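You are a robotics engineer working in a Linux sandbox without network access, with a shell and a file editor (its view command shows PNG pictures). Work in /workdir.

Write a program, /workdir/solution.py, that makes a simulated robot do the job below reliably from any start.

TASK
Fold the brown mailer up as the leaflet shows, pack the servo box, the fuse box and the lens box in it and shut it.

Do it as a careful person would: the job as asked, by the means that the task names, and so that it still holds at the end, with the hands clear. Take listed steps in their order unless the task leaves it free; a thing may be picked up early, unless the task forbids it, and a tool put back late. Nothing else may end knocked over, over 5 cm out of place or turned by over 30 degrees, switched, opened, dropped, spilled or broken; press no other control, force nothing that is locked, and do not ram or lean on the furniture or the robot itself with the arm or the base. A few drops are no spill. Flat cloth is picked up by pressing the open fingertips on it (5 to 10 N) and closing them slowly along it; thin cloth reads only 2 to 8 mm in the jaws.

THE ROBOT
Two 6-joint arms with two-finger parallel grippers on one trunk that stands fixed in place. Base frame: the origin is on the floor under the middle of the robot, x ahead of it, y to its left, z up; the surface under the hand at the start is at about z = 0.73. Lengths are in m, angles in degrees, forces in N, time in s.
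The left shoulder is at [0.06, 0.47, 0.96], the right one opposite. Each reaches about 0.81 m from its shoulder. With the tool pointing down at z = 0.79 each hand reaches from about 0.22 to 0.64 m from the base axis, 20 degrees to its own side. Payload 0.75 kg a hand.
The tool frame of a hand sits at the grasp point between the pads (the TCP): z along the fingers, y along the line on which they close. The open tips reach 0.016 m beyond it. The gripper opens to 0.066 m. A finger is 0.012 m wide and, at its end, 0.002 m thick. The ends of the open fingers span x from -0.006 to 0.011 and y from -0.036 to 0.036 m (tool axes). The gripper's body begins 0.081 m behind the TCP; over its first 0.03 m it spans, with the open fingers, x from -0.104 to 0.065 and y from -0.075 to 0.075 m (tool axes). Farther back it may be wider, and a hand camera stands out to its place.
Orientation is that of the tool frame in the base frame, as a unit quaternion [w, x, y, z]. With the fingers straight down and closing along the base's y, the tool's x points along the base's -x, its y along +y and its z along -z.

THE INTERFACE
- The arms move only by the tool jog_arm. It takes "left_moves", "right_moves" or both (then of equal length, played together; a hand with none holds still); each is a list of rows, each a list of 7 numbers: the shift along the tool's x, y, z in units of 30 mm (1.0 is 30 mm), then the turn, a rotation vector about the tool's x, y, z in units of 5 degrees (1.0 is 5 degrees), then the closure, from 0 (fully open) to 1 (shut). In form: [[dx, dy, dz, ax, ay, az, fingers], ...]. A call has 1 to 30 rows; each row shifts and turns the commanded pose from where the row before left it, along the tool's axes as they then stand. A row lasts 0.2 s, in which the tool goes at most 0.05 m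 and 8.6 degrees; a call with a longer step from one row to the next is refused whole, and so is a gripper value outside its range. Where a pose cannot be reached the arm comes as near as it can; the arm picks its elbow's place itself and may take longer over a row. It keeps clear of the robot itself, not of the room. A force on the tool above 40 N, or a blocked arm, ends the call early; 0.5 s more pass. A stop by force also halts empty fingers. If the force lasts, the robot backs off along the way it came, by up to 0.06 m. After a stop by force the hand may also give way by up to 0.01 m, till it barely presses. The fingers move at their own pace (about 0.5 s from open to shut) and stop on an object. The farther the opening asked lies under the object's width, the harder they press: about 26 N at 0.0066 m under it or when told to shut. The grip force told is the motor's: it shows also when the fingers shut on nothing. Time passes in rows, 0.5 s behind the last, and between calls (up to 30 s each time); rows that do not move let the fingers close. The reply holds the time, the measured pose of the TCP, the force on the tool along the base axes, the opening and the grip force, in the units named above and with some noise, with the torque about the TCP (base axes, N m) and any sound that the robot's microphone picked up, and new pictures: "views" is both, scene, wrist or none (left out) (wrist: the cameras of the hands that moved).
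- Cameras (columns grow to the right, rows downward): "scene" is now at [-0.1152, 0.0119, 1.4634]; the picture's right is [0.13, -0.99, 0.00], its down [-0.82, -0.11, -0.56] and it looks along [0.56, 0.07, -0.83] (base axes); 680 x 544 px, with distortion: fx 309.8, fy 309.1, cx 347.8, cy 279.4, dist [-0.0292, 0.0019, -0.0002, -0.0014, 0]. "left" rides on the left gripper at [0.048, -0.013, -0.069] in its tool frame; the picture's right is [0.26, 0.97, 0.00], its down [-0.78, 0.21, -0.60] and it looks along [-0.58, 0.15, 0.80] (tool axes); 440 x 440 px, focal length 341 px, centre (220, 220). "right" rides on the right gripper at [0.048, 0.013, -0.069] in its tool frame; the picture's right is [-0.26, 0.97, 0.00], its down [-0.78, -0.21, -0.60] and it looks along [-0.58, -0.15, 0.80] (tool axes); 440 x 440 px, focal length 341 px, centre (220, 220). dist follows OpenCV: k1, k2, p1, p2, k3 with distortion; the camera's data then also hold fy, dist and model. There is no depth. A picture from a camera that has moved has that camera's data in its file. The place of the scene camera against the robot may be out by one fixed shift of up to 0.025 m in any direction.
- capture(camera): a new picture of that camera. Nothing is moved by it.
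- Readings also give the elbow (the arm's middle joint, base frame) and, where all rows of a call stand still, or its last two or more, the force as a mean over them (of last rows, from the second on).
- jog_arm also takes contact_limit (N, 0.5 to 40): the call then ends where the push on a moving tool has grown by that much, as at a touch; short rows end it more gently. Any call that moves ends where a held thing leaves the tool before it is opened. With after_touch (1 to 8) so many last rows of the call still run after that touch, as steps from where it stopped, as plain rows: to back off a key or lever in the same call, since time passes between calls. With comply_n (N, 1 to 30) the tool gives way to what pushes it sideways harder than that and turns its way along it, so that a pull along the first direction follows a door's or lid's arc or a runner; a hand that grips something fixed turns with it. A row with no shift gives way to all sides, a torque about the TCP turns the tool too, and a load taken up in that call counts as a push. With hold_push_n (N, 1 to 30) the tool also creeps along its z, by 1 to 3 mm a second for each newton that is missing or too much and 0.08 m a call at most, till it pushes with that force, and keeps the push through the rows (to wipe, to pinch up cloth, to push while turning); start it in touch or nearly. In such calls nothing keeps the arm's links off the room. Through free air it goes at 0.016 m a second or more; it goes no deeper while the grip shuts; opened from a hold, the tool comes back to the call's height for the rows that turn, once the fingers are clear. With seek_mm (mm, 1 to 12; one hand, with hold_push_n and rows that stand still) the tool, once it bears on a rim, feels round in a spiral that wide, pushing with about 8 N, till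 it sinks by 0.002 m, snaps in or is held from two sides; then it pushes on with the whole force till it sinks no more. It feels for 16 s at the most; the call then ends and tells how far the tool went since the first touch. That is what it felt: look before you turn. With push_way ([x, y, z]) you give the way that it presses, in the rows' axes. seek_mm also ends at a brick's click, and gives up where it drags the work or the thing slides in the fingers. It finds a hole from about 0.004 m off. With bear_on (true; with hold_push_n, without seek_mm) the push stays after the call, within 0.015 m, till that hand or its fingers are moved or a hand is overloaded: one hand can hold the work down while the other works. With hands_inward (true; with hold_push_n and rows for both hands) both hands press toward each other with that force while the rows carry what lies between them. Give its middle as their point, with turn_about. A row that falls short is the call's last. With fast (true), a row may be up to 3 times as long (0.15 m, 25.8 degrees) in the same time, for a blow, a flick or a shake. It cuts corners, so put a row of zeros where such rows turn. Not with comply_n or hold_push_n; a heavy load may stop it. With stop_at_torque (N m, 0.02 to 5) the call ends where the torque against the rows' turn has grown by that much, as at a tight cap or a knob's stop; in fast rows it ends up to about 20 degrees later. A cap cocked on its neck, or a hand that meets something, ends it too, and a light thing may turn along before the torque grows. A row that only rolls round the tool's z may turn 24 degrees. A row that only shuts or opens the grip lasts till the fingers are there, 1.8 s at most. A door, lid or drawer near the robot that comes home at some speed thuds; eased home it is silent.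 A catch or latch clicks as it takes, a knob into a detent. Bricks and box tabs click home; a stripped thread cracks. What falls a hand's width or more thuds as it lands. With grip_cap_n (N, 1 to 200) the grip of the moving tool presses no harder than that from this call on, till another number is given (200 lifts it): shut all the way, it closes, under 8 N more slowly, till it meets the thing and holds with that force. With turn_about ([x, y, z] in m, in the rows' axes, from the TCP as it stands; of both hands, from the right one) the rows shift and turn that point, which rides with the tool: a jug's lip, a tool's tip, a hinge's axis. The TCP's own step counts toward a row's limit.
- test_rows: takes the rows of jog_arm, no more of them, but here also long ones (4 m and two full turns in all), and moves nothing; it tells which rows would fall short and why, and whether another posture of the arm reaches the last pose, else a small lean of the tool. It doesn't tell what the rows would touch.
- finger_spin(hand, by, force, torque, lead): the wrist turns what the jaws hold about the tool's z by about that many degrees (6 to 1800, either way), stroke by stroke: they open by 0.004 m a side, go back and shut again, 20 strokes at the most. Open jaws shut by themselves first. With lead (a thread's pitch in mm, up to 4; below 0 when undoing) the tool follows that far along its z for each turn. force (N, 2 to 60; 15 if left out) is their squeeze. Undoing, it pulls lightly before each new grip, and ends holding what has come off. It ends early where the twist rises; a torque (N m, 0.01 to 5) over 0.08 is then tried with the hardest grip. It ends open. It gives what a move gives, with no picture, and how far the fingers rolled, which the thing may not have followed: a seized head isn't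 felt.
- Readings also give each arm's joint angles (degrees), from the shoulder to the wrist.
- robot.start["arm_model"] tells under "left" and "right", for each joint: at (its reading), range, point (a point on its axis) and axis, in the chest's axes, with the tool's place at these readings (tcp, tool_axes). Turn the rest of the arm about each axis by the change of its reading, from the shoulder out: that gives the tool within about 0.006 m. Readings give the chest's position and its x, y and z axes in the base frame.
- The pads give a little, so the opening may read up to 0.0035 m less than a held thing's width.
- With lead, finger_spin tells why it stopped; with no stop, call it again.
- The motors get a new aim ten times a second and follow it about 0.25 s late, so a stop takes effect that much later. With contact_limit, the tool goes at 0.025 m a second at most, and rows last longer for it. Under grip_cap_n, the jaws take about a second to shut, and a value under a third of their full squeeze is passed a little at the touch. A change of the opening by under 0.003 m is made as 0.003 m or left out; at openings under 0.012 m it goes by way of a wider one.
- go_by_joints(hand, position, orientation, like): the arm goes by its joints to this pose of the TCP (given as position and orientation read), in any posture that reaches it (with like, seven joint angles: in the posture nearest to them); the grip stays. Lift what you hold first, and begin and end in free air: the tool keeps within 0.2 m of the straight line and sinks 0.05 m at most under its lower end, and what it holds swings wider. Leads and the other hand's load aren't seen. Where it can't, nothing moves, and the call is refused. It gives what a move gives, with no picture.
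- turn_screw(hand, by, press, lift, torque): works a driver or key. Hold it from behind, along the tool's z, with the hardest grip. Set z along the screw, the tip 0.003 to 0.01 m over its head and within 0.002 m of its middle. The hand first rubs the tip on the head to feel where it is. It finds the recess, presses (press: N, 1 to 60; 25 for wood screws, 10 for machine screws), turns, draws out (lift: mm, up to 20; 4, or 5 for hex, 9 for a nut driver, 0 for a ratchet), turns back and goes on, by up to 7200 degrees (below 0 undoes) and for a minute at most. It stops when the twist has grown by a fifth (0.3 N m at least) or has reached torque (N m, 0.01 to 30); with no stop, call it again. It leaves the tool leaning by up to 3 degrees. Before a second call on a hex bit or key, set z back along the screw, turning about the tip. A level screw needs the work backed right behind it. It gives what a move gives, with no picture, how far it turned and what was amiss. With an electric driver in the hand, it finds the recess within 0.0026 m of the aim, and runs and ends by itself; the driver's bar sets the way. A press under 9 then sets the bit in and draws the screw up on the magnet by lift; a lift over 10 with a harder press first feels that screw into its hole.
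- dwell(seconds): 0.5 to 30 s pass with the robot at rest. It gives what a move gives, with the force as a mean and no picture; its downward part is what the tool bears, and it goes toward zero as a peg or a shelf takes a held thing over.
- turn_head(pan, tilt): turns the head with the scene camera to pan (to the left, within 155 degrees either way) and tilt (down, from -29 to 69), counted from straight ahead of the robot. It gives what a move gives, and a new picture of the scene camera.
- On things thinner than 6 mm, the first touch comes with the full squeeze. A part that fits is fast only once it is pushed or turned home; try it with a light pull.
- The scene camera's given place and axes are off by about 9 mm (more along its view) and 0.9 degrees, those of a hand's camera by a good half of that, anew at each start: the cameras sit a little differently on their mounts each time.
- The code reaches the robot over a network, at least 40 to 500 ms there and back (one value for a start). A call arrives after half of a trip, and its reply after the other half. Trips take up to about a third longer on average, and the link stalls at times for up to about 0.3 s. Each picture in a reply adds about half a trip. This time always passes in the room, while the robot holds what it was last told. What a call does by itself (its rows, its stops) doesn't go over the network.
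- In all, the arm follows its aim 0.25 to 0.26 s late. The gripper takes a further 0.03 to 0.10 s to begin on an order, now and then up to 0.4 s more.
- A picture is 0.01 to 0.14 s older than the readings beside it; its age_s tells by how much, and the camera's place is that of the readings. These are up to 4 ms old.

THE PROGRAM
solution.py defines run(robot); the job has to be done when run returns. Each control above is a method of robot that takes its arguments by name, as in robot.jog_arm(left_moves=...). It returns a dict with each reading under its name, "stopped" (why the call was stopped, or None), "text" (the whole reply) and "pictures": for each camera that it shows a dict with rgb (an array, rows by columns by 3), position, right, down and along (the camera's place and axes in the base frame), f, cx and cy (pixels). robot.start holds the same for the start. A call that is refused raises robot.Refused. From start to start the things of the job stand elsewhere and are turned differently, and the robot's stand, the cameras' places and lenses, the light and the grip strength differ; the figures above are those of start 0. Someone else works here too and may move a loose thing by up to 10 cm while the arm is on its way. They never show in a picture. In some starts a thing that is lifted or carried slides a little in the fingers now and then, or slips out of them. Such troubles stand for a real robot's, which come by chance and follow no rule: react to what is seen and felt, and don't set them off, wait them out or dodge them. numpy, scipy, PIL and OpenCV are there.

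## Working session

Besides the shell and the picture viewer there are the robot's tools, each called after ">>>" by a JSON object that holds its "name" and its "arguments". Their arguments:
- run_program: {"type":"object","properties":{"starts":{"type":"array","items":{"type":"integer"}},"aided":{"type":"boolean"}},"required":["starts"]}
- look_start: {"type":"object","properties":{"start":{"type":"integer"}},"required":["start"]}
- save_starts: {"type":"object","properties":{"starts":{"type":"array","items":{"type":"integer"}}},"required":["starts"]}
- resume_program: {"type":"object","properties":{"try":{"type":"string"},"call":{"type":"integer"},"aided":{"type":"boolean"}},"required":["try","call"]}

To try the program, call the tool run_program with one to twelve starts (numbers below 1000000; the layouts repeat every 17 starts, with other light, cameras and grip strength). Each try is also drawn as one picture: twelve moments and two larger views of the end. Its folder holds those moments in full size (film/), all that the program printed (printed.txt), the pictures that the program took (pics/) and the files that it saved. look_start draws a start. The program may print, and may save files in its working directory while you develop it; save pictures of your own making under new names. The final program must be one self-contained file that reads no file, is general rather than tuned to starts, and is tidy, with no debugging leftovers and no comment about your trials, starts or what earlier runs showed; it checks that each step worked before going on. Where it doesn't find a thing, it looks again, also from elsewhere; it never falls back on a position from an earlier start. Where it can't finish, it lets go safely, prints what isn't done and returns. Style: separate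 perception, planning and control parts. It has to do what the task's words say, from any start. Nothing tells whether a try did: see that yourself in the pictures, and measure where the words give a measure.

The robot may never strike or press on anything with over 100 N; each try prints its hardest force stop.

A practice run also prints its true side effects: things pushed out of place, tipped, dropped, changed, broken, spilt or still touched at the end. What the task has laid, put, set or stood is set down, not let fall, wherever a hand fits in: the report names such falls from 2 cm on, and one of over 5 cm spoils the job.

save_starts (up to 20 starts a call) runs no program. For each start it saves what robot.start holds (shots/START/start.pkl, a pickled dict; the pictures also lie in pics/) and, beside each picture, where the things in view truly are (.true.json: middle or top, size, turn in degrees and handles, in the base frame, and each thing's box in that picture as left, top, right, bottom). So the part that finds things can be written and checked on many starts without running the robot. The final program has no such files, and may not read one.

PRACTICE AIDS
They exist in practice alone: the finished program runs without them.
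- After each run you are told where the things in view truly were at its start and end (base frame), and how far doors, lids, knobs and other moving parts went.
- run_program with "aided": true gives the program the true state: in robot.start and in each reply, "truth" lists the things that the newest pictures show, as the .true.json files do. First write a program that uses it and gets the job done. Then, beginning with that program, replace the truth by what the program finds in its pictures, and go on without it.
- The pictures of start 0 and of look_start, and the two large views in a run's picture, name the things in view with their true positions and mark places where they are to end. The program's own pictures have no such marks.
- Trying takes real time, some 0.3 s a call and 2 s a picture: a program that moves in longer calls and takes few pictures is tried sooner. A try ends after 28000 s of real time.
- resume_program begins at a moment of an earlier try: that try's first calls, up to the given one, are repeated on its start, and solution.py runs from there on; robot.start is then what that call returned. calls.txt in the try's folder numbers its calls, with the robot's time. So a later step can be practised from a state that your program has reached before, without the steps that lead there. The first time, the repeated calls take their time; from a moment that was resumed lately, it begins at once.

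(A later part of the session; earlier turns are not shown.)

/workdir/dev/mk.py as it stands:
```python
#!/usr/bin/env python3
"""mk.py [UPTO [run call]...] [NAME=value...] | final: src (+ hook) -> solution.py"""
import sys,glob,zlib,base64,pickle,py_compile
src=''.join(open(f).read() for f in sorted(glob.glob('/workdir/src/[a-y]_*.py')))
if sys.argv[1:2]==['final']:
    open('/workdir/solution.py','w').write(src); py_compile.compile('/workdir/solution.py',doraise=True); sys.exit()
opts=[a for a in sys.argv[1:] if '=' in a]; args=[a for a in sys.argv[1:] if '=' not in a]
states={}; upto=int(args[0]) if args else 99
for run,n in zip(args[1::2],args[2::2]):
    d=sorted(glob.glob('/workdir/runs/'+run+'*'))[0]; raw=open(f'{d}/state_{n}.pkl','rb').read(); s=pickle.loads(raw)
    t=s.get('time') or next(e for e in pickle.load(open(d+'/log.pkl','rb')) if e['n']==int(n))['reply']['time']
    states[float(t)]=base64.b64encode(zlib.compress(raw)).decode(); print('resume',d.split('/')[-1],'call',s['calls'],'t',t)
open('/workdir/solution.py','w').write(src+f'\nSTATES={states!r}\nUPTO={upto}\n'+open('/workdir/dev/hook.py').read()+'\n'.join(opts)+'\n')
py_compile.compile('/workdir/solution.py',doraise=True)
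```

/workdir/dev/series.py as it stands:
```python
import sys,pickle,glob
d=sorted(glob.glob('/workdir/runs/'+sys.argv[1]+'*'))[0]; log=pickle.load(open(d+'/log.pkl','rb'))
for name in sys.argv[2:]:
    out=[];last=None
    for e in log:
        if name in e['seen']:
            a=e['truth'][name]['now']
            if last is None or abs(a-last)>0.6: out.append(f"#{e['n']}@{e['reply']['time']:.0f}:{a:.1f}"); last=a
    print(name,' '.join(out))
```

```bash
cd /workdir; grep "level_wall\|RESULT\|While" runs/110_start121/log.txt | cut -c1-200 | head -40; python3 dev/series.py 110 'left wall top' 'right wall top' 'left lid wing' 'right lid wing' | cut -c1-330
```

```text
#656 LOOK level_wall/bear_on/approach right 1.7s dP5.7,1.4,0.6 
#657 level_wall/bear_on/approach r:-6,-87,74 e-0,-0,2 F1,1,4 w3.5/0 | M378,-27,-2 f=89 b=89 lt=85 li=95 rfe=90 ro=90 rt=84 ri=96
#658 level_wall/bear_on/land r:-5,-87,65 e0,-0,1 F-0,2,3 w3.5/0 | M378,-27,-2 f=89 b=89 lt=85 li=95 rfe=90 ro=90 rt=84 ri=96
#659 level_wall/bear_on/press r:-7,-89,63 e-1,-2,-1 F2,3,3 w3.3/0 | M378,-27,-2 f=89 b=89 lt=85 li=95 rfe=90 ro=90 rt=84 ri=96
#660 level_wall/bear_on/press r:-7,-89,62 e-1,-2,-2 F2,2,6 w3.0/0 | M378,-27,-2 f=89 b=89 lt=85 li=95 rfe=90 ro=90 rt=84 ri=96
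#661 level_wall/press r:-7,-88,62 e-1,-2,-2 F0,-4,13 w2.4/0 | M378,-27,-2 f=89 b=89 lt=85 li=95 rfe=90 ro=90 rt=85 ri=95
#662 level_wall/press r:-7,-88,61 e-2,-1,-3 F2,-5,21 w1.6/0 | M378,-27,-2 f=89 b=89 lt=85 li=95 rfe=90 ro=90 rt=90 ri=90
#663 level_wall/wait | M378,-27,-2 f=89 b=89 lt=85 li=95 rfe=90 ro=90 rt=90 ri=90
#664 level_wall/retire r:-31,-87,140 e-2,-1,1 F-1,-0,-4 w3.5/0 | M377,-28,-3 f=89 b=89 lt=85 rfe=90 ro=90 rt=89 ri=90
#666 LOOK level_wall right 1.8s dP7.0,1.9,0.6 
#667 level_wall/go_home/travel r:-102,-378,215 e-0,0,2 F5,2,1 w66.0/0 | M377,-28,-3 f=89 rfe=90 ro=90 rt=89
#670 LOOK level_wall/bear_on/approach left 2.0s dP7.1,1.6,0.4 
#671 level_wall/bear_on/approach l:-5,89,72 e1,2,0 F-0,-0,2 w3.4/0 | M377,-28,-3 f=89 b=89 lfe=90 lo=90 lt=85 li=95 rt=89 ri=90
#672 level_wall/bear_on/land l:-6,87,65 e1,1,1 F2,0,2 w3.4/0 | M377,-28,-3 f=89 b=89 lfe=90 lo=90 lt=85 li=95 rt=89 ri=90
#673 level_wall/bear_on/press l:-8,89,63 e-1,4,-1 F-2,5,6 w3.0/0 | M377,-27,-2,t1 f=89 b=89 lfe=90 lo=90 lt=85 li=95 rt=89 ri=90
#674 level_wall/bear_on/press l:-8,88,62 e-1,3,-2 F-0,2,9 w2.6/0 | M377,-27,-2 f=89 b=89 lfe=90 lo=90 lt=85 li=95 rt=89 ri=90
#675 level_wall/press l:-8,88,62 e-1,2,-2 F2,1,13 w2.5/0 | M377,-27,-2 f=89 b=89 lfe=90 lo=90 lt=86 li=95 rt=89 ri=90
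#676 level_wall/press l:-9,87,62 e-1,2,-2 F4,4,21 w1.6/0 | M377,-27,-2 f=89 b=89 lfe=90 lo=90 lt=91 li=90 rt=89 ri=90
#677 level_wall/wait | M377,-27,-2 f=89 b=89 lfe=90 lo=90 lt=91 li=90 rt=89 ri=90
#678 level_wall/retire l:-31,86,141 e-1,2,1 F0,1,-5 w3.4/0 | M376,-26,-2 f=89 b=89 lfe=90 lo=90 lt=90 li=90 rt=89
#680 LOOK level_wall left 2.0s dP8.1,1.1,0.5 
RESULT DONE t=2096 cpu=97 M376,-30,-2 b=91 rbe=90 rw=96 ro=90 rt=89 ri=91
left wall top #654@1540:84.6 #675@1572:85.8 #676@1573:90.7 #678@1577:89.6
right wall top #653@1534:83.7 #661@1548:85.1 #662@1549:90.0 #664@1552:88.9
left lid wing #653@1534:0.3 #754@1792:19.6 #755@1793:56.8 #756@1795:97.2 #757@1796:117.4 #758@1798:139.2 #759@1800:172.0 #761@1805:97.4
right lid wing #653@1534:1.5 #784@1874:22.5 #785@1876:56.9 #786@1877:97.0 #787@1879:115.8 #788@1880:138.2 #789@1882:170.6 #790@1885:172.0 #791@1888:96.6
```

```bash
cd /workdir; python3 dev/mk.py final; cp solution.py /tmp/final_v3.py; grep -n "truth\|open(\|pickle\|STATES\|UPTO" solution.py; awk 'length>135' solution.py | wc -l; diff /tmp/final_v2.py solution.py
```

```text
2
1337a1338,1342
> def wall_levelling_pose(belief, hand):
>     """The shut fingers' edge lying level across a side wall's top."""
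>     return at_tip(belief.point(-6, SIDE[hand] * 87, 64), belief.axes @ attitude(hand, -1, -22, 90), 0.94)
> 
> 
2199a2205
>                 ("press the side walls level", self.level_walls),
2579a2586,2607
>     def level_wall(self, hand):
>         """Presses a locked side wall's top level; a slight push inward keeps the empty mailer from tipping."""
>         def act():
>             for each in (OTHER[hand], hand):
>                 self.go_home(each)
>             self.bear_on(hand, lambda: wall_levelling_pose(self.belief, hand), 5, back=0.02)
>             self.rig.press(hand, 20, aside=-3.5 * SIDE[hand] * self.belief.axes @ Y)
>             self.rig.wait(1)
> 
>         self.ensure(f"press the {hand} wall level", lambda: self.holds_down(hand), act)
>         self.retire(hand)
>         self.look(hand, slip=2 * MM)
> 
>     def level_walls(self):
>         self.look(slip=2 * MM)
>         self.put_in_place()
>         for hand in (self.lead, self.helper):
>             try:
>                 self.level_wall(hand)
>             except Failure:
>                 print(f"The {hand} wall is locked, but its top may not lie quite level.")
> 
2591,2592d2618
<         self.look(slip=2 * MM)
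<         self.put_in_place()
2623c2649
<             self.reach_fold(hinge, 0.82 * rest, act)
---
>             self.reach_fold(hinge, rest - 10, act)
2627c2653
<             bend(hand, hand + " wing", 103, self.bend_wing)
---
>             bend(hand, hand + " wing", 97, self.bend_wing)
2663c2689
<         rig.wait(10)
---
>         rig.wait(2)
2695c2721
<             with self.folding({"lid": (88, 12), "tuck": (90, 4), "left wing": (103, 4), "right wing": (103, 4)}):
---
>             with self.folding({"lid": (88, 12), "tuck": (90, 4), "left wing": (97, 4), "right wing": (97, 4)}):
```

>>> {"name": "run_program", "arguments": {"starts": [312,313,314,315,316,317,318,319,320,321,322,323]}}

```text
start 312: the program ran to its end; ended at 1775 s after 801 calls; force stops 0; side effects: none; picture: runs/111_start312/film.png
truly, at the start (base frame, m): brown mailer middle [0.344, 0.062, 0.731], turned -100.0 degrees; servo box middle [0.464, -0.163, 0.739], turned 73.0 degrees; brown mailer inside top [0.348, 0.061, 0.733], turned -100.0 degrees; fuse box middle [0.299, 0.354, 0.739], turned -173.0 degrees; lens box middle [0.423, 0.326, 0.739], turned 26.0 degrees; brown mailer right outer wall middle [0.322, -0.06, 0.731], turned to -0.0 degrees (shut 90.0, open 0.0); brown mailer right back ear middle [0.407, -0.066, 0.731], turned to 0.0 degrees (shut 90.0, open 0.0); brown mailer right wall top middle [0.317, -0.092, 0.731], turned to 0.0 degrees (shut 90.0, open 0.0); brown mailer back wall middle [0.429, 0.046, 0.731], turned to -0.0 degrees (shut 90.0, open 0.0); brown mailer right front ear middle [0.241, -0.037, 0.731], turned to -0.0 degrees (shut 90.0, open 0.0); brown mailer right inner wall middle [0.311, -0.124, 0.731], turned to 0.0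 degrees (shut 90.0, open 0.0); brown mailer front wall middle [0.26, 0.077, 0.731], turned to 0.0 degrees (shut 90.0, open 0.0); measuring glass middle [0.405, 0.43, 0.763], turned -70.0 degrees; brown mailer right lid wing middle [0.495, -0.071, 0.731], turned to 0.0 degrees (shut 90.0, open 0.0); brown mailer left inner wall middle [0.377, 0.247, 0.731], turned to 0.0 degrees (shut 90.0, open 0.0); brown mailer lid middle [0.512, 0.032, 0.731], turned to -0.0 degrees (shut 90.0, open 0.0)
truly, at the end (base frame, m): brown mailer middle [0.377, 0.021, 0.731], turned -91.0 degrees; hopper cover middle [0.3, 0.495, 0.742], turned -90.0 degrees; measuring glass middle [0.405, 0.43, 0.763], turned -70.0 degrees; clamp knob middle [0.28, 0.615, 0.741], turned -90.0 degrees; swing arm middle [0.359, 0.612, 0.741], turned -96.0 degrees; glass cradle middle [0.51, 0.435, 0.742], turned -90.0 degrees; brown mailer left wall top middle [0.377, 0.111, 0.791], turned to 89.8 degrees (shut 90.0, open 0.0); stand base middle [0.49, 0.605, 0.741], turned -90.0 degrees; brown mailer left outer wall middle [0.377, 0.114, 0.761], turned to 89.5 degrees (shut 90.0, open 0.0); brown mailer left inner wall middle [0.377, 0.107, 0.762], turned to 89.5 degrees (shut 90.0, open 0.0); brown mailer left lid wing middle [0.378, 0.101, 0.767], turned to 96.3 degrees (shut 90.0, open 0.0); brown mailer right wall top middle [0.376, -0.069, 0.79], turned to 91.5 degrees (shut 90.0, open 0.0); brown mailer right outer wall middle [0.376, -0.073, 0.761], turned to 89.5 degrees (shut 90.0, open 0.0); brown mailer right inner wall middle [0.376, -0.065, 0.761], turned to 87.8 degrees (shut 90.0, open 0.0); stopper rod middle [0.408, 0.79, 0.806], turned -90.0 degrees; brown mailer lid middle [0.377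, 0.021, 0.788], turned to 91.5 degrees (shut 90.0, open 0.0)
truly, parts that move: brown mailer right outer wall turns from 90 (shut) to 0 (open) degrees: -0 at the start, -3.6 to 90.7 on the way, 89.5 at the end; brown mailer right back ear turns from 90 (shut) to 0 (open) degrees: 0 at the start, -5 to 151.3 on the way, 89.5 at the end; brown mailer right wall top turns from 90 (shut) to 0 (open) degrees: 0 at the start, -2.9 to 98.1 on the way, 91.5 at the end; brown mailer back wall turns from 90 (shut) to 0 (open) degrees: -0 at the start, -0.1 to 138 on the way, 90.9 at the end; brown mailer right front ear turns from 90 (shut) to 0 (open) degrees: -0 at the start, -4.8 to 162.7 on the way, 89.6 at the end; brown mailer right inner wall turns from 90 (shut) to 0 (open) degrees: 0 at the start, 0 to 110.3 on the way, 87.8 at the end; brown mailer front wall turns from 90 (shut) to 0 (open) degrees: 0 at the start, 0 to 138.2 on the way, 89.5 at the end; brown mailer right lid wing turns from 90 (shut) to 0 (open) degrees: 0 at the start, 0 to 172 on the way, 96 at the end
The mailer is folded, packed and shut.

start 313: the program ran to its end; ended at 1839 s after 803 calls; force stops 0; side effects: none; picture: runs/111_start313/film.png
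truly, at the start (base frame, m): brown mailer middle [0.347, -0.014, 0.731], turned -53.0 degrees; servo box middle [0.503, -0.252, 0.739], turned 179.0 degrees; brown mailer inside top [0.35, -0.012, 0.733], turned -53.0 degrees; fuse box middle [0.31, 0.279, 0.739], turned 149.0 degrees; lens box middle [0.314, 0.212, 0.739], turned -167.0 degrees; brown mailer right front ear middle [0.348, -0.157, 0.731], turned to -0.0 degrees (shut 90.0, open 0.0); brown mailer front wall middle [0.278, -0.065, 0.731], turned to 0.0 degrees (shut 90.0, open 0.0); brown mailer right outer wall middle [0.42, -0.113, 0.731], turned to -0.0 degrees (shut 90.0, open 0.0); brown mailer right wall top middle [0.44, -0.139, 0.731], turned to 0.0 degrees (shut 90.0, open 0.0); brown mailer left back ear middle [0.346, 0.129, 0.731], turned to 0.0 degrees (shut 90.0, open 0.0); brown mailer right inner wall middle [0.459, -0.165, 0.731], turned to 0.0 degrees (shut 90.0, open 0.0); brown mailer left wall top middle [0.254, 0.111, 0.731], turned to 0.0 degrees (shut 90.0, open 0.0); brown mailer left outer wall middle [0.273, 0.085, 0.731], turned to -0.0 degrees (shut 90.0, open 0.0); brown mailer left inner wall middle [0.234, 0.137, 0.731], turned to 0.0 degrees (shut 90.0, open 0.0); brown mailer left lid wing middle [0.422, 0.172, 0.731], turned to 0.0 degrees (shut 90.0, open 0.0); brown mailer right back ear middle [0.483, -0.055, 0.731], turned to 0.0 degrees (shut 90.0, open 0.0)
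truly, at the end (base frame, m): brown mailer middle [0.378, -0.079, 0.731], turned -89.0 degrees; servo box middle [0.387, -0.116, 0.742], turned 2.0 degrees; brown mailer inside top [0.382, -0.079, 0.733], turned -89.0 degrees; fuse box middle [0.401, -0.049, 0.742], turned 89.0 degrees; lens box middle [0.358, -0.053, 0.742], turned 92.0 degrees; hopper cover middle [0.3, 0.395, 0.742], turned -90.0 degrees; clamp knob middle [0.28, 0.515, 0.741], turned -90.0 degrees; measuring glass middle [0.405, 0.33, 0.763], turned -70.0 degrees; swing arm middle [0.359, 0.512, 0.741], turned -96.0 degrees; brown mailer right wall top middle [0.38, -0.17, 0.791], turned to 89.2 degrees (shut 90.0, open 0.0); brown mailer right outer wall middle [0.38, -0.173, 0.761], turned to 89.5 degrees (shut 90.0, open 0.0); brown mailer right inner wall middle [0.38, -0.166, 0.762], turned to 90.1 degrees (shut 90.0, open 0.0); stand base middle [0.49, 0.505, 0.741], turned -90.0 degrees; brown mailer right lid wing middle [0.381, -0.159, 0.767], turned to 96.5 degrees (shut 90.0, open 0.0); glass cradle middle [0.51, 0.335, 0.742], turned -90.0 degrees; brown mailer right back ear middle [0.411, -0.169, 0.759], turned to 89.5 degrees (shut 90.0, open 0.0)
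truly, parts that move: brown mailer right front ear turns from 90 (shut) to 0 (open) degrees: -0 at the start, -4.7 to 161.4 on the way, 89.5 at the end; brown mailer front wall turns from 90 (shut) to 0 (open) degrees: 0 at the start, 0 to 138.1 on the way, 89.5 at the end; brown mailer right outer wall turns from 90 (shut) to 0 (open) degrees: -0 at the start, -0.2 to 90.6 on the way, 89.5 at the end; brown mailer right wall top turns from 90 (shut) to 0 (open) degrees: 0 at the start, -0.8 to 98.2 on the way, 89.2 at the end; brown mailer left back ear turns from 90 (shut) to 0 (open) degrees: 0 at the start, -3.7 to 155.6 on the way, 89.5 at the end; brown mailer right inner wall turns from 90 (shut) to 0 (open) degrees: 0 at the start, 0 to 109.9 on the way, 90.1 at the end; brown mailer left wall top turns from 90 (shut) to 0 (open) degrees: 0 at the start, -0.4 to 98.2 on the way, 89.5 at the end; brown mailer left outer wall turns from 90 (shut) to 0 (open) degrees: -0 at the start, -2.6 to 90.7 on the way, 89.5 at the end
The mailer is folded, packed and shut.

start 314: the program ran to its end; ended at 1836 s after 804 calls; force stops 0; side effects: none; picture: runs/111_start314/film.png
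truly, at the start (base frame, m): brown mailer middle [0.274, 0.084, 0.731], turned -102.0 degrees; servo box middle [0.353, -0.118, 0.739], turned 12.0 degrees; brown mailer inside top [0.278, 0.083, 0.733], turned -102.0 degrees; fuse box middle [0.417, 0.324, 0.739], turned -114.0 degrees; lens box middle [0.312, 0.39, 0.739], turned 62.0 degrees; brown mailer right back ear middle [0.334, -0.046, 0.731], turned to 0.0 degrees (shut 90.0, open 0.0); brown mailer back wall middle [0.359, 0.066, 0.731], turned to -0.0 degrees (shut 90.0, open 0.0); brown mailer right lid wing middle [0.421, -0.053, 0.731], turned to 0.0 degrees (shut 90.0, open 0.0); brown mailer lid middle [0.441, 0.049, 0.731], turned to -0.0 degrees (shut 90.0, open 0.0); brown mailer right outer wall middle [0.25, -0.037, 0.731], turned to -0.0 degrees (shut 90.0, open 0.0); brown mailer right wall top middle [0.243, -0.069, 0.731], turned to 0.0 degrees (shut 90.0, open 0.0); brown mailer right inner wall middle [0.236, -0.101, 0.731], turned to 0.0 degrees (shut 90.0, open 0.0); brown mailer tuck flap middle [0.52, 0.033, 0.731], turned to -0.0 degrees (shut 90.0, open 0.0); brown mailer left back ear middle [0.381, 0.179, 0.731], turned to 0.0 degrees (shut 90.0, open 0.0); brown mailer left lid wing middle [0.463, 0.15, 0.731], turned to 0.0 degrees (shut 90.0, open 0.0); brown mailer front wall middle [0.191, 0.101, 0.731], turned to 0.0 degrees (shut 90.0, open 0.0)
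truly, at the end (base frame, m): brown mailer middle [0.378, 0.021, 0.731], turned -92.0 degrees; measuring glass middle [0.305, 0.48, 0.763], turned -70.0 degrees; hopper cover middle [0.2, 0.545, 0.742], turned -90.0 degrees; glass cradle middle [0.41, 0.485, 0.742], turned -90.0 degrees; swing arm middle [0.259, 0.662, 0.741], turned -96.0 degrees; brown mailer left wall top middle [0.381, 0.111, 0.791], turned to 88.9 degrees (shut 90.0, open 0.0); stand base middle [0.39, 0.655, 0.741], turned -90.0 degrees; brown mailer left outer wall middle [0.381, 0.114, 0.761], turned to 89.5 degrees (shut 90.0, open 0.0); brown mailer left inner wall middle [0.381, 0.107, 0.762], turned to 90.4 degrees (shut 90.0, open 0.0); brown mailer left lid wing middle [0.382, 0.101, 0.767], turned to 96.2 degrees (shut 90.0, open 0.0); brown mailer right wall top middle [0.375, -0.069, 0.791], turned to 89.7 degrees (shut 90.0, open 0.0); brown mailer right outer wall middle [0.375, -0.072, 0.761], turned to 89.5 degrees (shut 90.0, open 0.0); brown mailer right inner wall middle [0.375, -0.065, 0.762], turned to 89.6 degrees (shut 90.0, open 0.0); parcel tape roll middle [0.63, 0.34, 0.754], turned 90.0 degrees; brown mailer front wall middle [0.321, 0.023, 0.761], turned to 89.5 degrees (shut 90.0, open 0.0); brown mailer lid middle [0.379, 0.021, 0.788], turned to 91.5 degrees (shut 90.0, open 0.0)
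truly, parts that move: brown mailer right back ear turns from 90 (shut) to 0 (open) degrees: 0 at the start, -1.9 to 154.8 on the way, 89.5 at the end; brown mailer back wall turns from 90 (shut) to 0 (open) degrees: -0 at the start, -0.1 to 135.9 on the way, 90.9 at the end; brown mailer right lid wing turns from 90 (shut) to 0 (open) degrees: 0 at the start, 0 to 172 on the way, 96.2 at the end; brown mailer lid turns from 90 (shut) to 0 (open) degrees: -0 at the start, -1.7 to 91.5 on the way, 91.5 at the end; brown mailer right outer wall turns from 90 (shut) to 0 (open) degrees: -0 at the start, -6.8 to 90.6 on the way, 89.5 at the end; brown mailer right wall top turns from 90 (shut) to 0 (open) degrees: 0 at the start, -0.5 to 98.3 on the way, 89.7 at the end; brown mailer right inner wall turns from 90 (shut) to 0 (open) degrees: 0 at the start, 0 to 109.2 on the way, 89.6 at the end; brown mailer tuck flap turns from 90 (shut) to 0 (open) degrees: -0 at the start, -0 to 106.8 on the way, 88 at the end
While trying to pack the servo box: no free place for the servo box.
The mailer is folded, packed and shut.

start 315: the program ran to its end; ended at 1967 s after 896 calls; force stops 0; side effects: none; picture: runs/111_start315/film.png
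truly, at the start (base frame, m): brown mailer middle [0.279, 0.081, 0.731], turned -121.0 degrees; servo box middle [0.36, -0.196, 0.739], turned -162.0 degrees; brown mailer inside top [0.283, 0.078, 0.733], turned -121.0 degrees; fuse box middle [0.517, 0.248, 0.739], turned -29.0 degrees; lens box middle [0.258, 0.316, 0.739], turned -136.0 degrees; brown mailer back wall middle [0.353, 0.036, 0.731], turned to -0.0 degrees (shut 90.0, open 0.0); brown mailer right back ear middle [0.291, -0.062, 0.731], turned to 0.0 degrees (shut 90.0, open 0.0); brown mailer right lid wing middle [0.371, -0.097, 0.731], turned to 0.0 degrees (shut 90.0, open 0.0); brown mailer lid middle [0.425, -0.008, 0.731], turned to -0.0 degrees (shut 90.0, open 0.0); brown mailer right outer wall middle [0.215, -0.024, 0.731], turned to -0.0 degrees (shut 90.0, open 0.0); brown mailer tuck flap middle [0.493, -0.051, 0.731], turned to -0.0 degrees (shut 90.0, open 0.0); brown mailer right wall top middle [0.198, -0.052, 0.731], turned to 0.0 degrees (shut 90.0, open 0.0); brown mailer left lid wing middle [0.479, 0.079, 0.731], turned to 0.0 degrees (shut 90.0, open 0.0); brown mailer left back ear middle [0.411, 0.134, 0.731], turned to 0.0 degrees (shut 90.0, open 0.0); brown mailer right inner wall middle [0.181, -0.08, 0.731], turned to 0.0 degrees (shut 90.0, open 0.0); measuring glass middle [0.355, 0.43, 0.763], turned -70.0 degrees
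truly, at the end (base frame, m): measuring glass middle [0.355, 0.43, 0.763], turned -70.0 degrees; hopper cover middle [0.25, 0.495, 0.742], turned -90.0 degrees; glass cradle middle [0.46, 0.435, 0.742], turned -90.0 degrees; clamp knob middle [0.23, 0.615, 0.741], turned -90.0 degrees; swing arm middle [0.309, 0.612, 0.741], turned -96.0 degrees; stand base middle [0.44, 0.605, 0.741], turned -90.0 degrees; brown mailer left wall top middle [0.386, 0.108, 0.791], turned to 88.9 degrees (shut 90.0, open 0.0); brown mailer left outer wall middle [0.386, 0.111, 0.761], turned to 89.5 degrees (shut 90.0, open 0.0); brown mailer left inner wall middle [0.386, 0.104, 0.762], turned to 90.4 degrees (shut 90.0, open 0.0); brown mailer left lid wing middle [0.386, 0.097, 0.767], turned to 95.9 degrees (shut 90.0, open 0.0); brown mailer right wall top middle [0.378, -0.072, 0.791], turned to 89.7 degrees (shut 90.0, open 0.0); brown mailer right outer wall middle [0.378, -0.076, 0.761], turned to 89.5 degrees (shut 90.0, open 0.0); brown mailer right inner wall middle [0.378, -0.069, 0.762], turned to 89.6 degrees (shut 90.0, open 0.0); brown mailer front wall middle [0.325, 0.02, 0.761], turned to 89.5 degrees (shut 90.0, open 0.0); brown mailer tuck flap middle [0.328, 0.02, 0.76], turned to 88.0 degrees (shut 90.0, open 0.0); stopper rod middle [0.358, 0.79, 0.806], turned -90.0 degrees
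truly, parts that move: brown mailer back wall turns from 90 (shut) to 0 (open) degrees: -0 at the start, -0.1 to 136.8 on the way, 90.9 at the end; brown mailer right back ear turns from 90 (shut) to 0 (open) degrees: 0 at the start, -3.2 to 152.5 on the way, 90.1 at the end; brown mailer right lid wing turns from 90 (shut) to 0 (open) degrees: 0 at the start, 0 to 172 on the way, 96.6 at the end; brown mailer lid turns from 90 (shut) to 0 (open) degrees: -0 at the start, -1.4 to 91.5 on the way, 91.5 at the end; brown mailer right outer wall turns from 90 (shut) to 0 (open) degrees: -0 at the start, -2.3 to 90.6 on the way, 89.5 at the end; brown mailer tuck flap turns from 90 (shut) to 0 (open) degrees: -0 at the start, -0 to 107 on the way, 88 at the end; brown mailer right wall top turns from 90 (shut) to 0 (open) degrees: 0 at the start, -0.9 to 98.2 on the way, 89.7 at the end; brown mailer left lid wing turns from 90 (shut) to 0 (open) degrees: 0 at the start, -22.8 to 172 on the way, 95.9 at the end
While trying to lock the left wall: a joint of the right arm is at its end.
The mailer is folded, packed and shut.

start 316: the program ran to its end; ended at 1853 s after 779 calls; force stops 0; side effects: none; picture: runs/111_start316/film.png
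truly, at the start (base frame, m): brown mailer middle [0.318, 0.015, 0.731], turned -116.0 degrees; servo box middle [0.341, -0.228, 0.739], turned 113.0 degrees; brown mailer inside top [0.321, 0.014, 0.733], turned -116.0 degrees; fuse box middle [0.52, 0.158, 0.739], turned 13.0 degrees; lens box middle [0.235, 0.292, 0.739], turned -89.0 degrees; brown mailer right back ear middle [0.344, -0.125, 0.731], turned to 0.0 degrees (shut 90.0, open 0.0); brown mailer right outer wall middle [0.264, -0.095, 0.731], turned to -0.0 degrees (shut 90.0, open 0.0); brown mailer right wall top middle [0.25, -0.125, 0.731], turned to 0.0 degrees (shut 90.0, open 0.0); brown mailer right lid wing middle [0.427, -0.152, 0.731], turned to 0.0 degrees (shut 90.0, open 0.0); brown mailer back wall middle [0.395, -0.022, 0.731], turned to -0.0 degrees (shut 90.0, open 0.0); brown mailer right inner wall middle [0.236, -0.154, 0.731], turned to 0.0 degrees (shut 90.0, open 0.0); brown mailer left inner wall middle [0.399, 0.185, 0.731], turned to 0.0 degrees (shut 90.0, open 0.0); brown mailer left wall top middle [0.385, 0.156, 0.731], turned to 0.0 degrees (shut 90.0, open 0.0); measuring glass middle [0.355, 0.38, 0.763], turned -70.0 degrees; brown mailer left front ear middle [0.291, 0.156, 0.731], turned to -0.0 degrees (shut 90.0, open 0.0); brown mailer lid middle [0.471, -0.059, 0.731], turned to -0.0 degrees (shut 90.0, open 0.0)
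truly, at the end (base frame, m): brown mailer middle [0.387, -0.026, 0.731], turned -89.0 degrees; servo box middle [0.393, -0.059, 0.742], turned -179.0 degrees; brown mailer inside top [0.391, -0.026, 0.733], turned -89.0 degrees; fuse box middle [0.411, -0.002, 0.742], turned 89.0 degrees; lens box middle [0.369, -0.002, 0.742], turned -89.0 degrees; measuring glass middle [0.355, 0.38, 0.763], turned -70.0 degrees; hopper cover middle [0.25, 0.445, 0.742], turned -90.0 degrees; clamp knob middle [0.23, 0.565, 0.741], turned -90.0 degrees; swing arm middle [0.309, 0.562, 0.741], turned -96.0 degrees; glass cradle middle [0.46, 0.385, 0.742], turned -90.0 degrees; stand base middle [0.44, 0.555, 0.741], turned -90.0 degrees; brown mailer right wall top middle [0.388, -0.116, 0.791], turned to 88.6 degrees (shut 90.0, open 0.0); brown mailer right outer wall middle [0.388, -0.12, 0.761], turned to 89.5 degrees (shut 90.0, open 0.0); brown mailer right inner wall middle [0.388, -0.112, 0.762], turned to 90.7 degrees (shut 90.0, open 0.0); brown mailer right lid wing middle [0.388, -0.105, 0.767], turned to 96.8 degrees (shut 90.0, open 0.0); brown mailer right back ear middle [0.419, -0.116, 0.759], turned to 89.5 degrees (shut 90.0, open 0.0)
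truly, parts that move: brown mailer right back ear turns from 90 (shut) to 0 (open) degrees: 0 at the start, -1.2 to 153.3 on the way, 89.5 at the end; brown mailer right outer wall turns from 90 (shut) to 0 (open) degrees: -0 at the start, -0.2 to 90.6 on the way, 89.5 at the end; brown mailer right wall top turns from 90 (shut) to 0 (open) degrees: 0 at the start, -0.4 to 98.2 on the way, 88.6 at the end; brown mailer right lid wing turns from 90 (shut) to 0 (open) degrees: 0 at the start, -23.4 to 172 on the way, 96.8 at the end; brown mailer back wall turns from 90 (shut) to 0 (open) degrees: -0 at the start, -0.1 to 137.1 on the way, 91 at the end; brown mailer right inner wall turns from 90 (shut) to 0 (open) degrees: 0 at the start, 0 to 109.9 on the way, 90.7 at the end; brown mailer left inner wall turns from 90 (shut) to 0 (open) degrees: 0 at the start, 0 to 109.9 on the way, 86.2 at the end; brown mailer left wall top turns from 90 (shut) to 0 (open) degrees: 0 at the start, -0.5 to 98.2 on the way, 93.1 at the end
The mailer is folded, packed and shut.

start 317: the program ran to its end; ended at 1837 s after 842 calls; force stops 0; side effects: none; picture: runs/111_start317/film.png
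truly, at the start (base frame, m): brown mailer middle [0.3, 0.184, 0.731], turned -114.0 degrees; servo box middle [0.326, -0.127, 0.739], turned -19.0 degrees; brown mailer inside top [0.303, 0.182, 0.733], turned -114.0 degrees; fuse box middle [0.284, 0.432, 0.739], turned -134.0 degrees; lens box middle [0.463, 0.411, 0.739], turned 69.0 degrees; brown mailer right back ear middle [0.33, 0.044, 0.731], turned to 0.0 degrees (shut 90.0, open 0.0); brown mailer right wall top middle [0.236, 0.042, 0.731], turned to 0.0 degrees (shut 90.0, open 0.0); brown mailer right inner wall middle [0.222, 0.012, 0.731], turned to 0.0 degrees (shut 90.0, open 0.0); brown mailer right outer wall middle [0.249, 0.072, 0.731], turned to -0.0 degrees (shut 90.0, open 0.0); brown mailer right lid wing middle [0.413, 0.019, 0.731], turned to 0.0 degrees (shut 90.0, open 0.0); measuring glass middle [0.355, 0.53, 0.763], turned -70.0 degrees; brown mailer back wall middle [0.378, 0.148, 0.731], turned to -0.0 degrees (shut 90.0, open 0.0); brown mailer left inner wall middle [0.377, 0.355, 0.731], turned to 0.0 degrees (shut 90.0, open 0.0); brown mailer left wall top middle [0.364, 0.326, 0.731], turned to 0.0 degrees (shut 90.0, open 0.0); brown mailer left front ear middle [0.27, 0.323, 0.731], turned to -0.0 degrees (shut 90.0, open 0.0); brown mailer lid middle [0.455, 0.114, 0.731], turned to -0.0 degrees (shut 90.0, open 0.0)
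truly, at the end (base frame, m): measuring glass middle [0.355, 0.53, 0.763], turned -70.0 degrees; hopper cover middle [0.25, 0.595, 0.742], turned -90.0 degrees; brown mailer left wall top middle [0.383, 0.155, 0.791], turned to 88.8 degrees (shut 90.0, open 0.0); glass cradle middle [0.46, 0.535, 0.742], turned -90.0 degrees; brown mailer left outer wall middle [0.384, 0.158, 0.761], turned to 89.5 degrees (shut 90.0, open 0.0); brown mailer left inner wall middle [0.383, 0.151, 0.762], turned to 90.5 degrees (shut 90.0, open 0.0); brown mailer left lid wing middle [0.384, 0.144, 0.767], turned to 96.6 degrees (shut 90.0, open 0.0); clamp knob middle [0.23, 0.715, 0.741], turned -90.0 degrees; brown mailer front wall middle [0.324, 0.067, 0.761], turned to 89.5 degrees (shut 90.0, open 0.0); swing arm middle [0.309, 0.712, 0.741], turned -96.0 degrees; brown mailer lid middle [0.381, 0.065, 0.788], turned to 91.5 degrees (shut 90.0, open 0.0); stand base middle [0.44, 0.705, 0.741], turned -90.0 degrees; brown mailer back wall middle [0.436, 0.063, 0.761], turned to 90.9 degrees (shut 90.0, open 0.0); brown mailer right wall top middle [0.377, -0.025, 0.79], turned to 92.9 degrees (shut 90.0, open 0.0); brown mailer right outer wall middle [0.377, -0.029, 0.761], turned to 89.5 degrees (shut 90.0, open 0.0); brown mailer right inner wall middle [0.377, -0.022, 0.761], turned to 86.4 degrees (shut 90.0, open 0.0)
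truly, parts that move: brown mailer right back ear turns from 90 (shut) to 0 (open) degrees: 0 at the start, -4.5 to 151.3 on the way, 89.5 at the end; brown mailer right wall top turns from 90 (shut) to 0 (open) degrees: 0 at the start, -5.1 to 98.3 on the way, 92.9 at the end; brown mailer right inner wall turns from 90 (shut) to 0 (open) degrees: 0 at the start, 0 to 107.3 on the way, 86.4 at the end; brown mailer right outer wall turns from 90 (shut) to 0 (open) degrees: -0 at the start, -6.6 to 90.6 on the way, 89.5 at the end; brown mailer right lid wing turns from 90 (shut) to 0 (open) degrees: 0 at the start, 0 to 172 on the way, 96.3 at the end; brown mailer back wall turns from 90 (shut) to 0 (open) degrees: -0 at the start, -0.1 to 137.7 on the way, 90.9 at the end; brown mailer left inner wall turns from 90 (shut) to 0 (open) degrees: 0 at the start, 0 to 107.5 on the way, 90.5 at the end; brown mailer left wall top turns from 90 (shut) to 0 (open) degrees: 0 at the start, -1.4 to 98 on the way, 88.8 at the end
The mailer is folded, packed and shut.

start 318: the program ran to its end; ended at 1916 s after 832 calls; force stops 0; side effects: none; picture: runs/111_start318/film.png
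truly, at the start (base frame, m): brown mailer middle [0.286, -0.045, 0.731], turned -78.0 degrees; servo box middle [0.477, -0.236, 0.739], turned 81.0 degrees; brown mailer inside top [0.29, -0.045, 0.733], turned -78.0 degrees; fuse box middle [0.238, 0.276, 0.739], turned 42.0 degrees; lens box middle [0.391, 0.171, 0.739], turned -156.0 degrees; brown mailer right outer wall middle [0.311, -0.166, 0.731], turned to -0.0 degrees (shut 90.0, open 0.0); brown mailer right back ear middle [0.392, -0.141, 0.731], turned to 0.0 degrees (shut 90.0, open 0.0); brown mailer back wall middle [0.37, -0.028, 0.731], turned to -0.0 degrees (shut 90.0, open 0.0); brown mailer right wall top middle [0.317, -0.198, 0.731], turned to 0.0 degrees (shut 90.0, open 0.0); brown mailer right inner wall middle [0.324, -0.23, 0.731], turned to 0.0 degrees (shut 90.0, open 0.0); brown mailer right front ear middle [0.226, -0.175, 0.731], turned to -0.0 degrees (shut 90.0, open 0.0); brown mailer front wall middle [0.202, -0.063, 0.731], turned to 0.0 degrees (shut 90.0, open 0.0); brown mailer right lid wing middle [0.475, -0.113, 0.731], turned to 0.0 degrees (shut 90.0, open 0.0); brown mailer lid middle [0.453, -0.011, 0.731], turned to -0.0 degrees (shut 90.0, open 0.0); brown mailer left back ear middle [0.346, 0.084, 0.731], turned to 0.0 degrees (shut 90.0, open 0.0); brown mailer left wall top middle [0.255, 0.107, 0.731], turned to 0.0 degrees (shut 90.0, open 0.0)
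truly, at the end (base frame, m): brown mailer middle [0.381, -0.031, 0.731], turned -88.0 degrees; servo box middle [0.389, -0.066, 0.742], turned -178.0 degrees; brown mailer inside top [0.385, -0.031, 0.733], turned -88.0 degrees; fuse box middle [0.403, -0.002, 0.742], turned -89.0 degrees; lens box middle [0.364, -0.007, 0.742], turned -88.0 degrees; measuring glass middle [0.355, 0.38, 0.763], turned -70.0 degrees; hopper cover middle [0.25, 0.445, 0.742], turned -90.0 degrees; clamp knob middle [0.23, 0.565, 0.741], turned -90.0 degrees; swing arm middle [0.309, 0.562, 0.741], turned -96.0 degrees; glass cradle middle [0.46, 0.385, 0.742], turned -90.0 degrees; stand base middle [0.44, 0.555, 0.741], turned -90.0 degrees; brown mailer right wall top middle [0.384, -0.121, 0.791], turned to 88.5 degrees (shut 90.0, open 0.0); brown mailer right outer wall middle [0.384, -0.124, 0.761], turned to 89.5 degrees (shut 90.0, open 0.0); brown mailer right inner wall middle [0.384, -0.117, 0.762], turned to 90.8 degrees (shut 90.0, open 0.0); brown mailer right lid wing middle [0.384, -0.11, 0.767], turned to 97.2 degrees (shut 90.0, open 0.0); brown mailer right back ear middle [0.415, -0.12, 0.759], turned to 89.5 degrees (shut 90.0, open 0.0)
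truly, parts that move: brown mailer right outer wall turns from 90 (shut) to 0 (open) degrees: -0 at the start, -0.2 to 90.5 on the way, 89.5 at the end; brown mailer right back ear turns from 90 (shut) to 0 (open) degrees: 0 at the start, -1.2 to 149.1 on the way, 89.5 at the end; brown mailer back wall turns from 90 (shut) to 0 (open) degrees: -0 at the start, -0.1 to 136.5 on the way, 90.9 at the end; brown mailer right wall top turns from 90 (shut) to 0 (open) degrees: 0 at the start, -1.7 to 98.1 on the way, 88.5 at the end; brown mailer right inner wall turns from 90 (shut) to 0 (open) degrees: 0 at the start, 0 to 110 on the way, 90.8 at the end; brown mailer right front ear turns from 90 (shut) to 0 (open) degrees: -0 at the start, -1.5 to 156 on the way, 89.5 at the end; brown mailer front wall turns from 90 (shut) to 0 (open) degrees: 0 at the start, 0 to 135.6 on the way, 89.5 at the end; brown mailer right lid wing turns from 90 (shut) to 0 (open) degrees: 0 at the start, -22.7 to 172 on the way, 97.2 at the end
The mailer is folded, packed and shut.

start 319: the program ran to its end; ended at 1837 s after 788 calls; force stops 0; side effects: none; picture: runs/111_start319/film.png
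truly, at the start (base frame, m): brown mailer middle [0.256, 0.061, 0.731], turned -86.0 degrees; servo box middle [0.302, -0.264, 0.739], turned -111.0 degrees; brown mailer inside top [0.26, 0.061, 0.733], turned -86.0 degrees; fuse box middle [0.25, 0.341, 0.739], turned 63.0 degrees; lens box middle [0.479, 0.257, 0.739], turned -28.0 degrees; brown mailer right back ear middle [0.348, -0.048, 0.731], turned to 0.0 degrees (shut 90.0, open 0.0); measuring glass middle [0.355, 0.38, 0.763], turned -70.0 degrees; glass cradle middle [0.46, 0.385, 0.742], turned -90.0 degrees; brown mailer right outer wall middle [0.264, -0.062, 0.731], turned to -0.0 degrees (shut 90.0, open 0.0); brown mailer right wall top middle [0.266, -0.095, 0.731], turned to 0.0 degrees (shut 90.0, open 0.0); brown mailer right lid wing middle [0.434, -0.032, 0.731], turned to 0.0 degrees (shut 90.0, open 0.0); brown mailer right inner wall middle [0.268, -0.127, 0.731], turned to 0.0 degrees (shut 90.0, open 0.0); brown mailer back wall middle [0.342, 0.066, 0.731], turned to -0.0 degrees (shut 90.0, open 0.0); brown mailer lid middle [0.426, 0.072, 0.731], turned to -0.0 degrees (shut 90.0, open 0.0); brown mailer left lid wing middle [0.421, 0.175, 0.731], turned to 0.0 degrees (shut 90.0, open 0.0); brown mailer left back ear middle [0.334, 0.181, 0.731], turned to 0.0 degrees (shut 90.0, open 0.0)
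truly, at the end (base frame, m): brown mailer middle [0.376, -0.033, 0.731], turned -89.0 degrees; servo box middle [0.381, -0.064, 0.742], turned 2.0 degrees; brown mailer inside top [0.38, -0.033, 0.733], turned -89.0 degrees; fuse box middle [0.399, -0.002, 0.742], turned -90.0 degrees; lens box middle [0.357, -0.006, 0.742], turned 91.0 degrees; measuring glass middle [0.355, 0.38, 0.763], turned -70.0 degrees; hopper cover middle [0.25, 0.445, 0.742], turned -90.0 degrees; clamp knob middle [0.23, 0.565, 0.741], turned -90.0 degrees; swing arm middle [0.309, 0.562, 0.741], turned -96.0 degrees; glass cradle middle [0.46, 0.385, 0.742], turned -90.0 degrees; stand base middle [0.44, 0.555, 0.741], turned -90.0 degrees; brown mailer right wall top middle [0.377, -0.123, 0.791], turned to 88.9 degrees (shut 90.0, open 0.0); brown mailer right outer wall middle [0.377, -0.127, 0.761], turned to 89.5 degrees (shut 90.0, open 0.0); brown mailer right inner wall middle [0.377, -0.119, 0.762], turned to 90.4 degrees (shut 90.0, open 0.0); brown mailer right lid wing middle [0.378, -0.113, 0.767], turned to 96.5 degrees (shut 90.0, open 0.0); brown mailer right back ear middle [0.408, -0.123, 0.759], turned to 89.5 degrees (shut 90.0, open 0.0)
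truly, parts that move: brown mailer right back ear turns from 90 (shut) to 0 (open) degrees: 0 at the start, -1.2 to 150.1 on the way, 89.5 at the end; brown mailer right outer wall turns from 90 (shut) to 0 (open) degrees: -0 at the start, -0.2 to 90.5 on the way, 89.5 at the end; brown mailer right wall top turns from 90 (shut) to 0 (open) degrees: 0 at the start, -0.8 to 98.1 on the way, 88.9 at the end; brown mailer right lid wing turns from 90 (shut) to 0 (open) degrees: 0 at the start, -23.3 to 172 on the way, 96.5 at the end; brown mailer right inner wall turns from 90 (shut) to 0 (open) degrees: 0 at the start, 0 to 109.7 on the way, 90.4 at the end; brown mailer back wall turns from 90 (shut) to 0 (open) degrees: -0 at the start, -0.1 to 137.2 on the way, 90.9 at the end; brown mailer lid turns from 90 (shut) to 0 (open) degrees: -0 at the start, -1.8 to 91.5 on the way, 91.5 at the end; brown mailer left lid wing turns from 90 (shut) to 0 (open) degrees: 0 at the start, 0 to 172 on the way, 96.2 at the end
The mailer is folded, packed and shut.

start 320: the program ran to its end; ended at 1784 s after 803 calls; force stops 0; side effects: none; picture: runs/111_start320/film.png
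truly, at the start (base frame, m): brown mailer middle [0.32, 0.096, 0.731], turned -120.0 degrees; servo box middle [0.301, -0.168, 0.739], turned -28.0 degrees; brown mailer inside top [0.324, 0.094, 0.733], turned -120.0 degrees; fuse box middle [0.288, 0.327, 0.739], turned 176.0 degrees; lens box middle [0.375, 0.372, 0.739], turned 64.0 degrees; brown mailer right outer wall middle [0.258, -0.01, 0.731], turned to -0.0 degrees (shut 90.0, open 0.0); brown mailer right wall top middle [0.241, -0.039, 0.731], turned to 0.0 degrees (shut 90.0, open 0.0); brown mailer right back ear middle [0.335, -0.046, 0.731], turned to 0.0 degrees (shut 90.0, open 0.0); brown mailer right inner wall middle [0.225, -0.067, 0.731], turned to 0.0 degrees (shut 90.0, open 0.0); brown mailer back wall middle [0.395, 0.052, 0.731], turned to -0.0 degrees (shut 90.0, open 0.0); brown mailer front wall middle [0.246, 0.139, 0.731], turned to 0.0 degrees (shut 90.0, open 0.0); brown mailer right lid wing middle [0.416, -0.08, 0.731], turned to 0.0 degrees (shut 90.0, open 0.0); brown mailer lid middle [0.467, 0.009, 0.731], turned to -0.0 degrees (shut 90.0, open 0.0); brown mailer left outer wall middle [0.382, 0.202, 0.731], turned to -0.0 degrees (shut 90.0, open 0.0); brown mailer left back ear middle [0.451, 0.152, 0.731], turned to 0.0 degrees (shut 90.0, open 0.0); brown mailer left front ear middle [0.305, 0.238, 0.731], turned to -0.0 degrees (shut 90.0, open 0.0)
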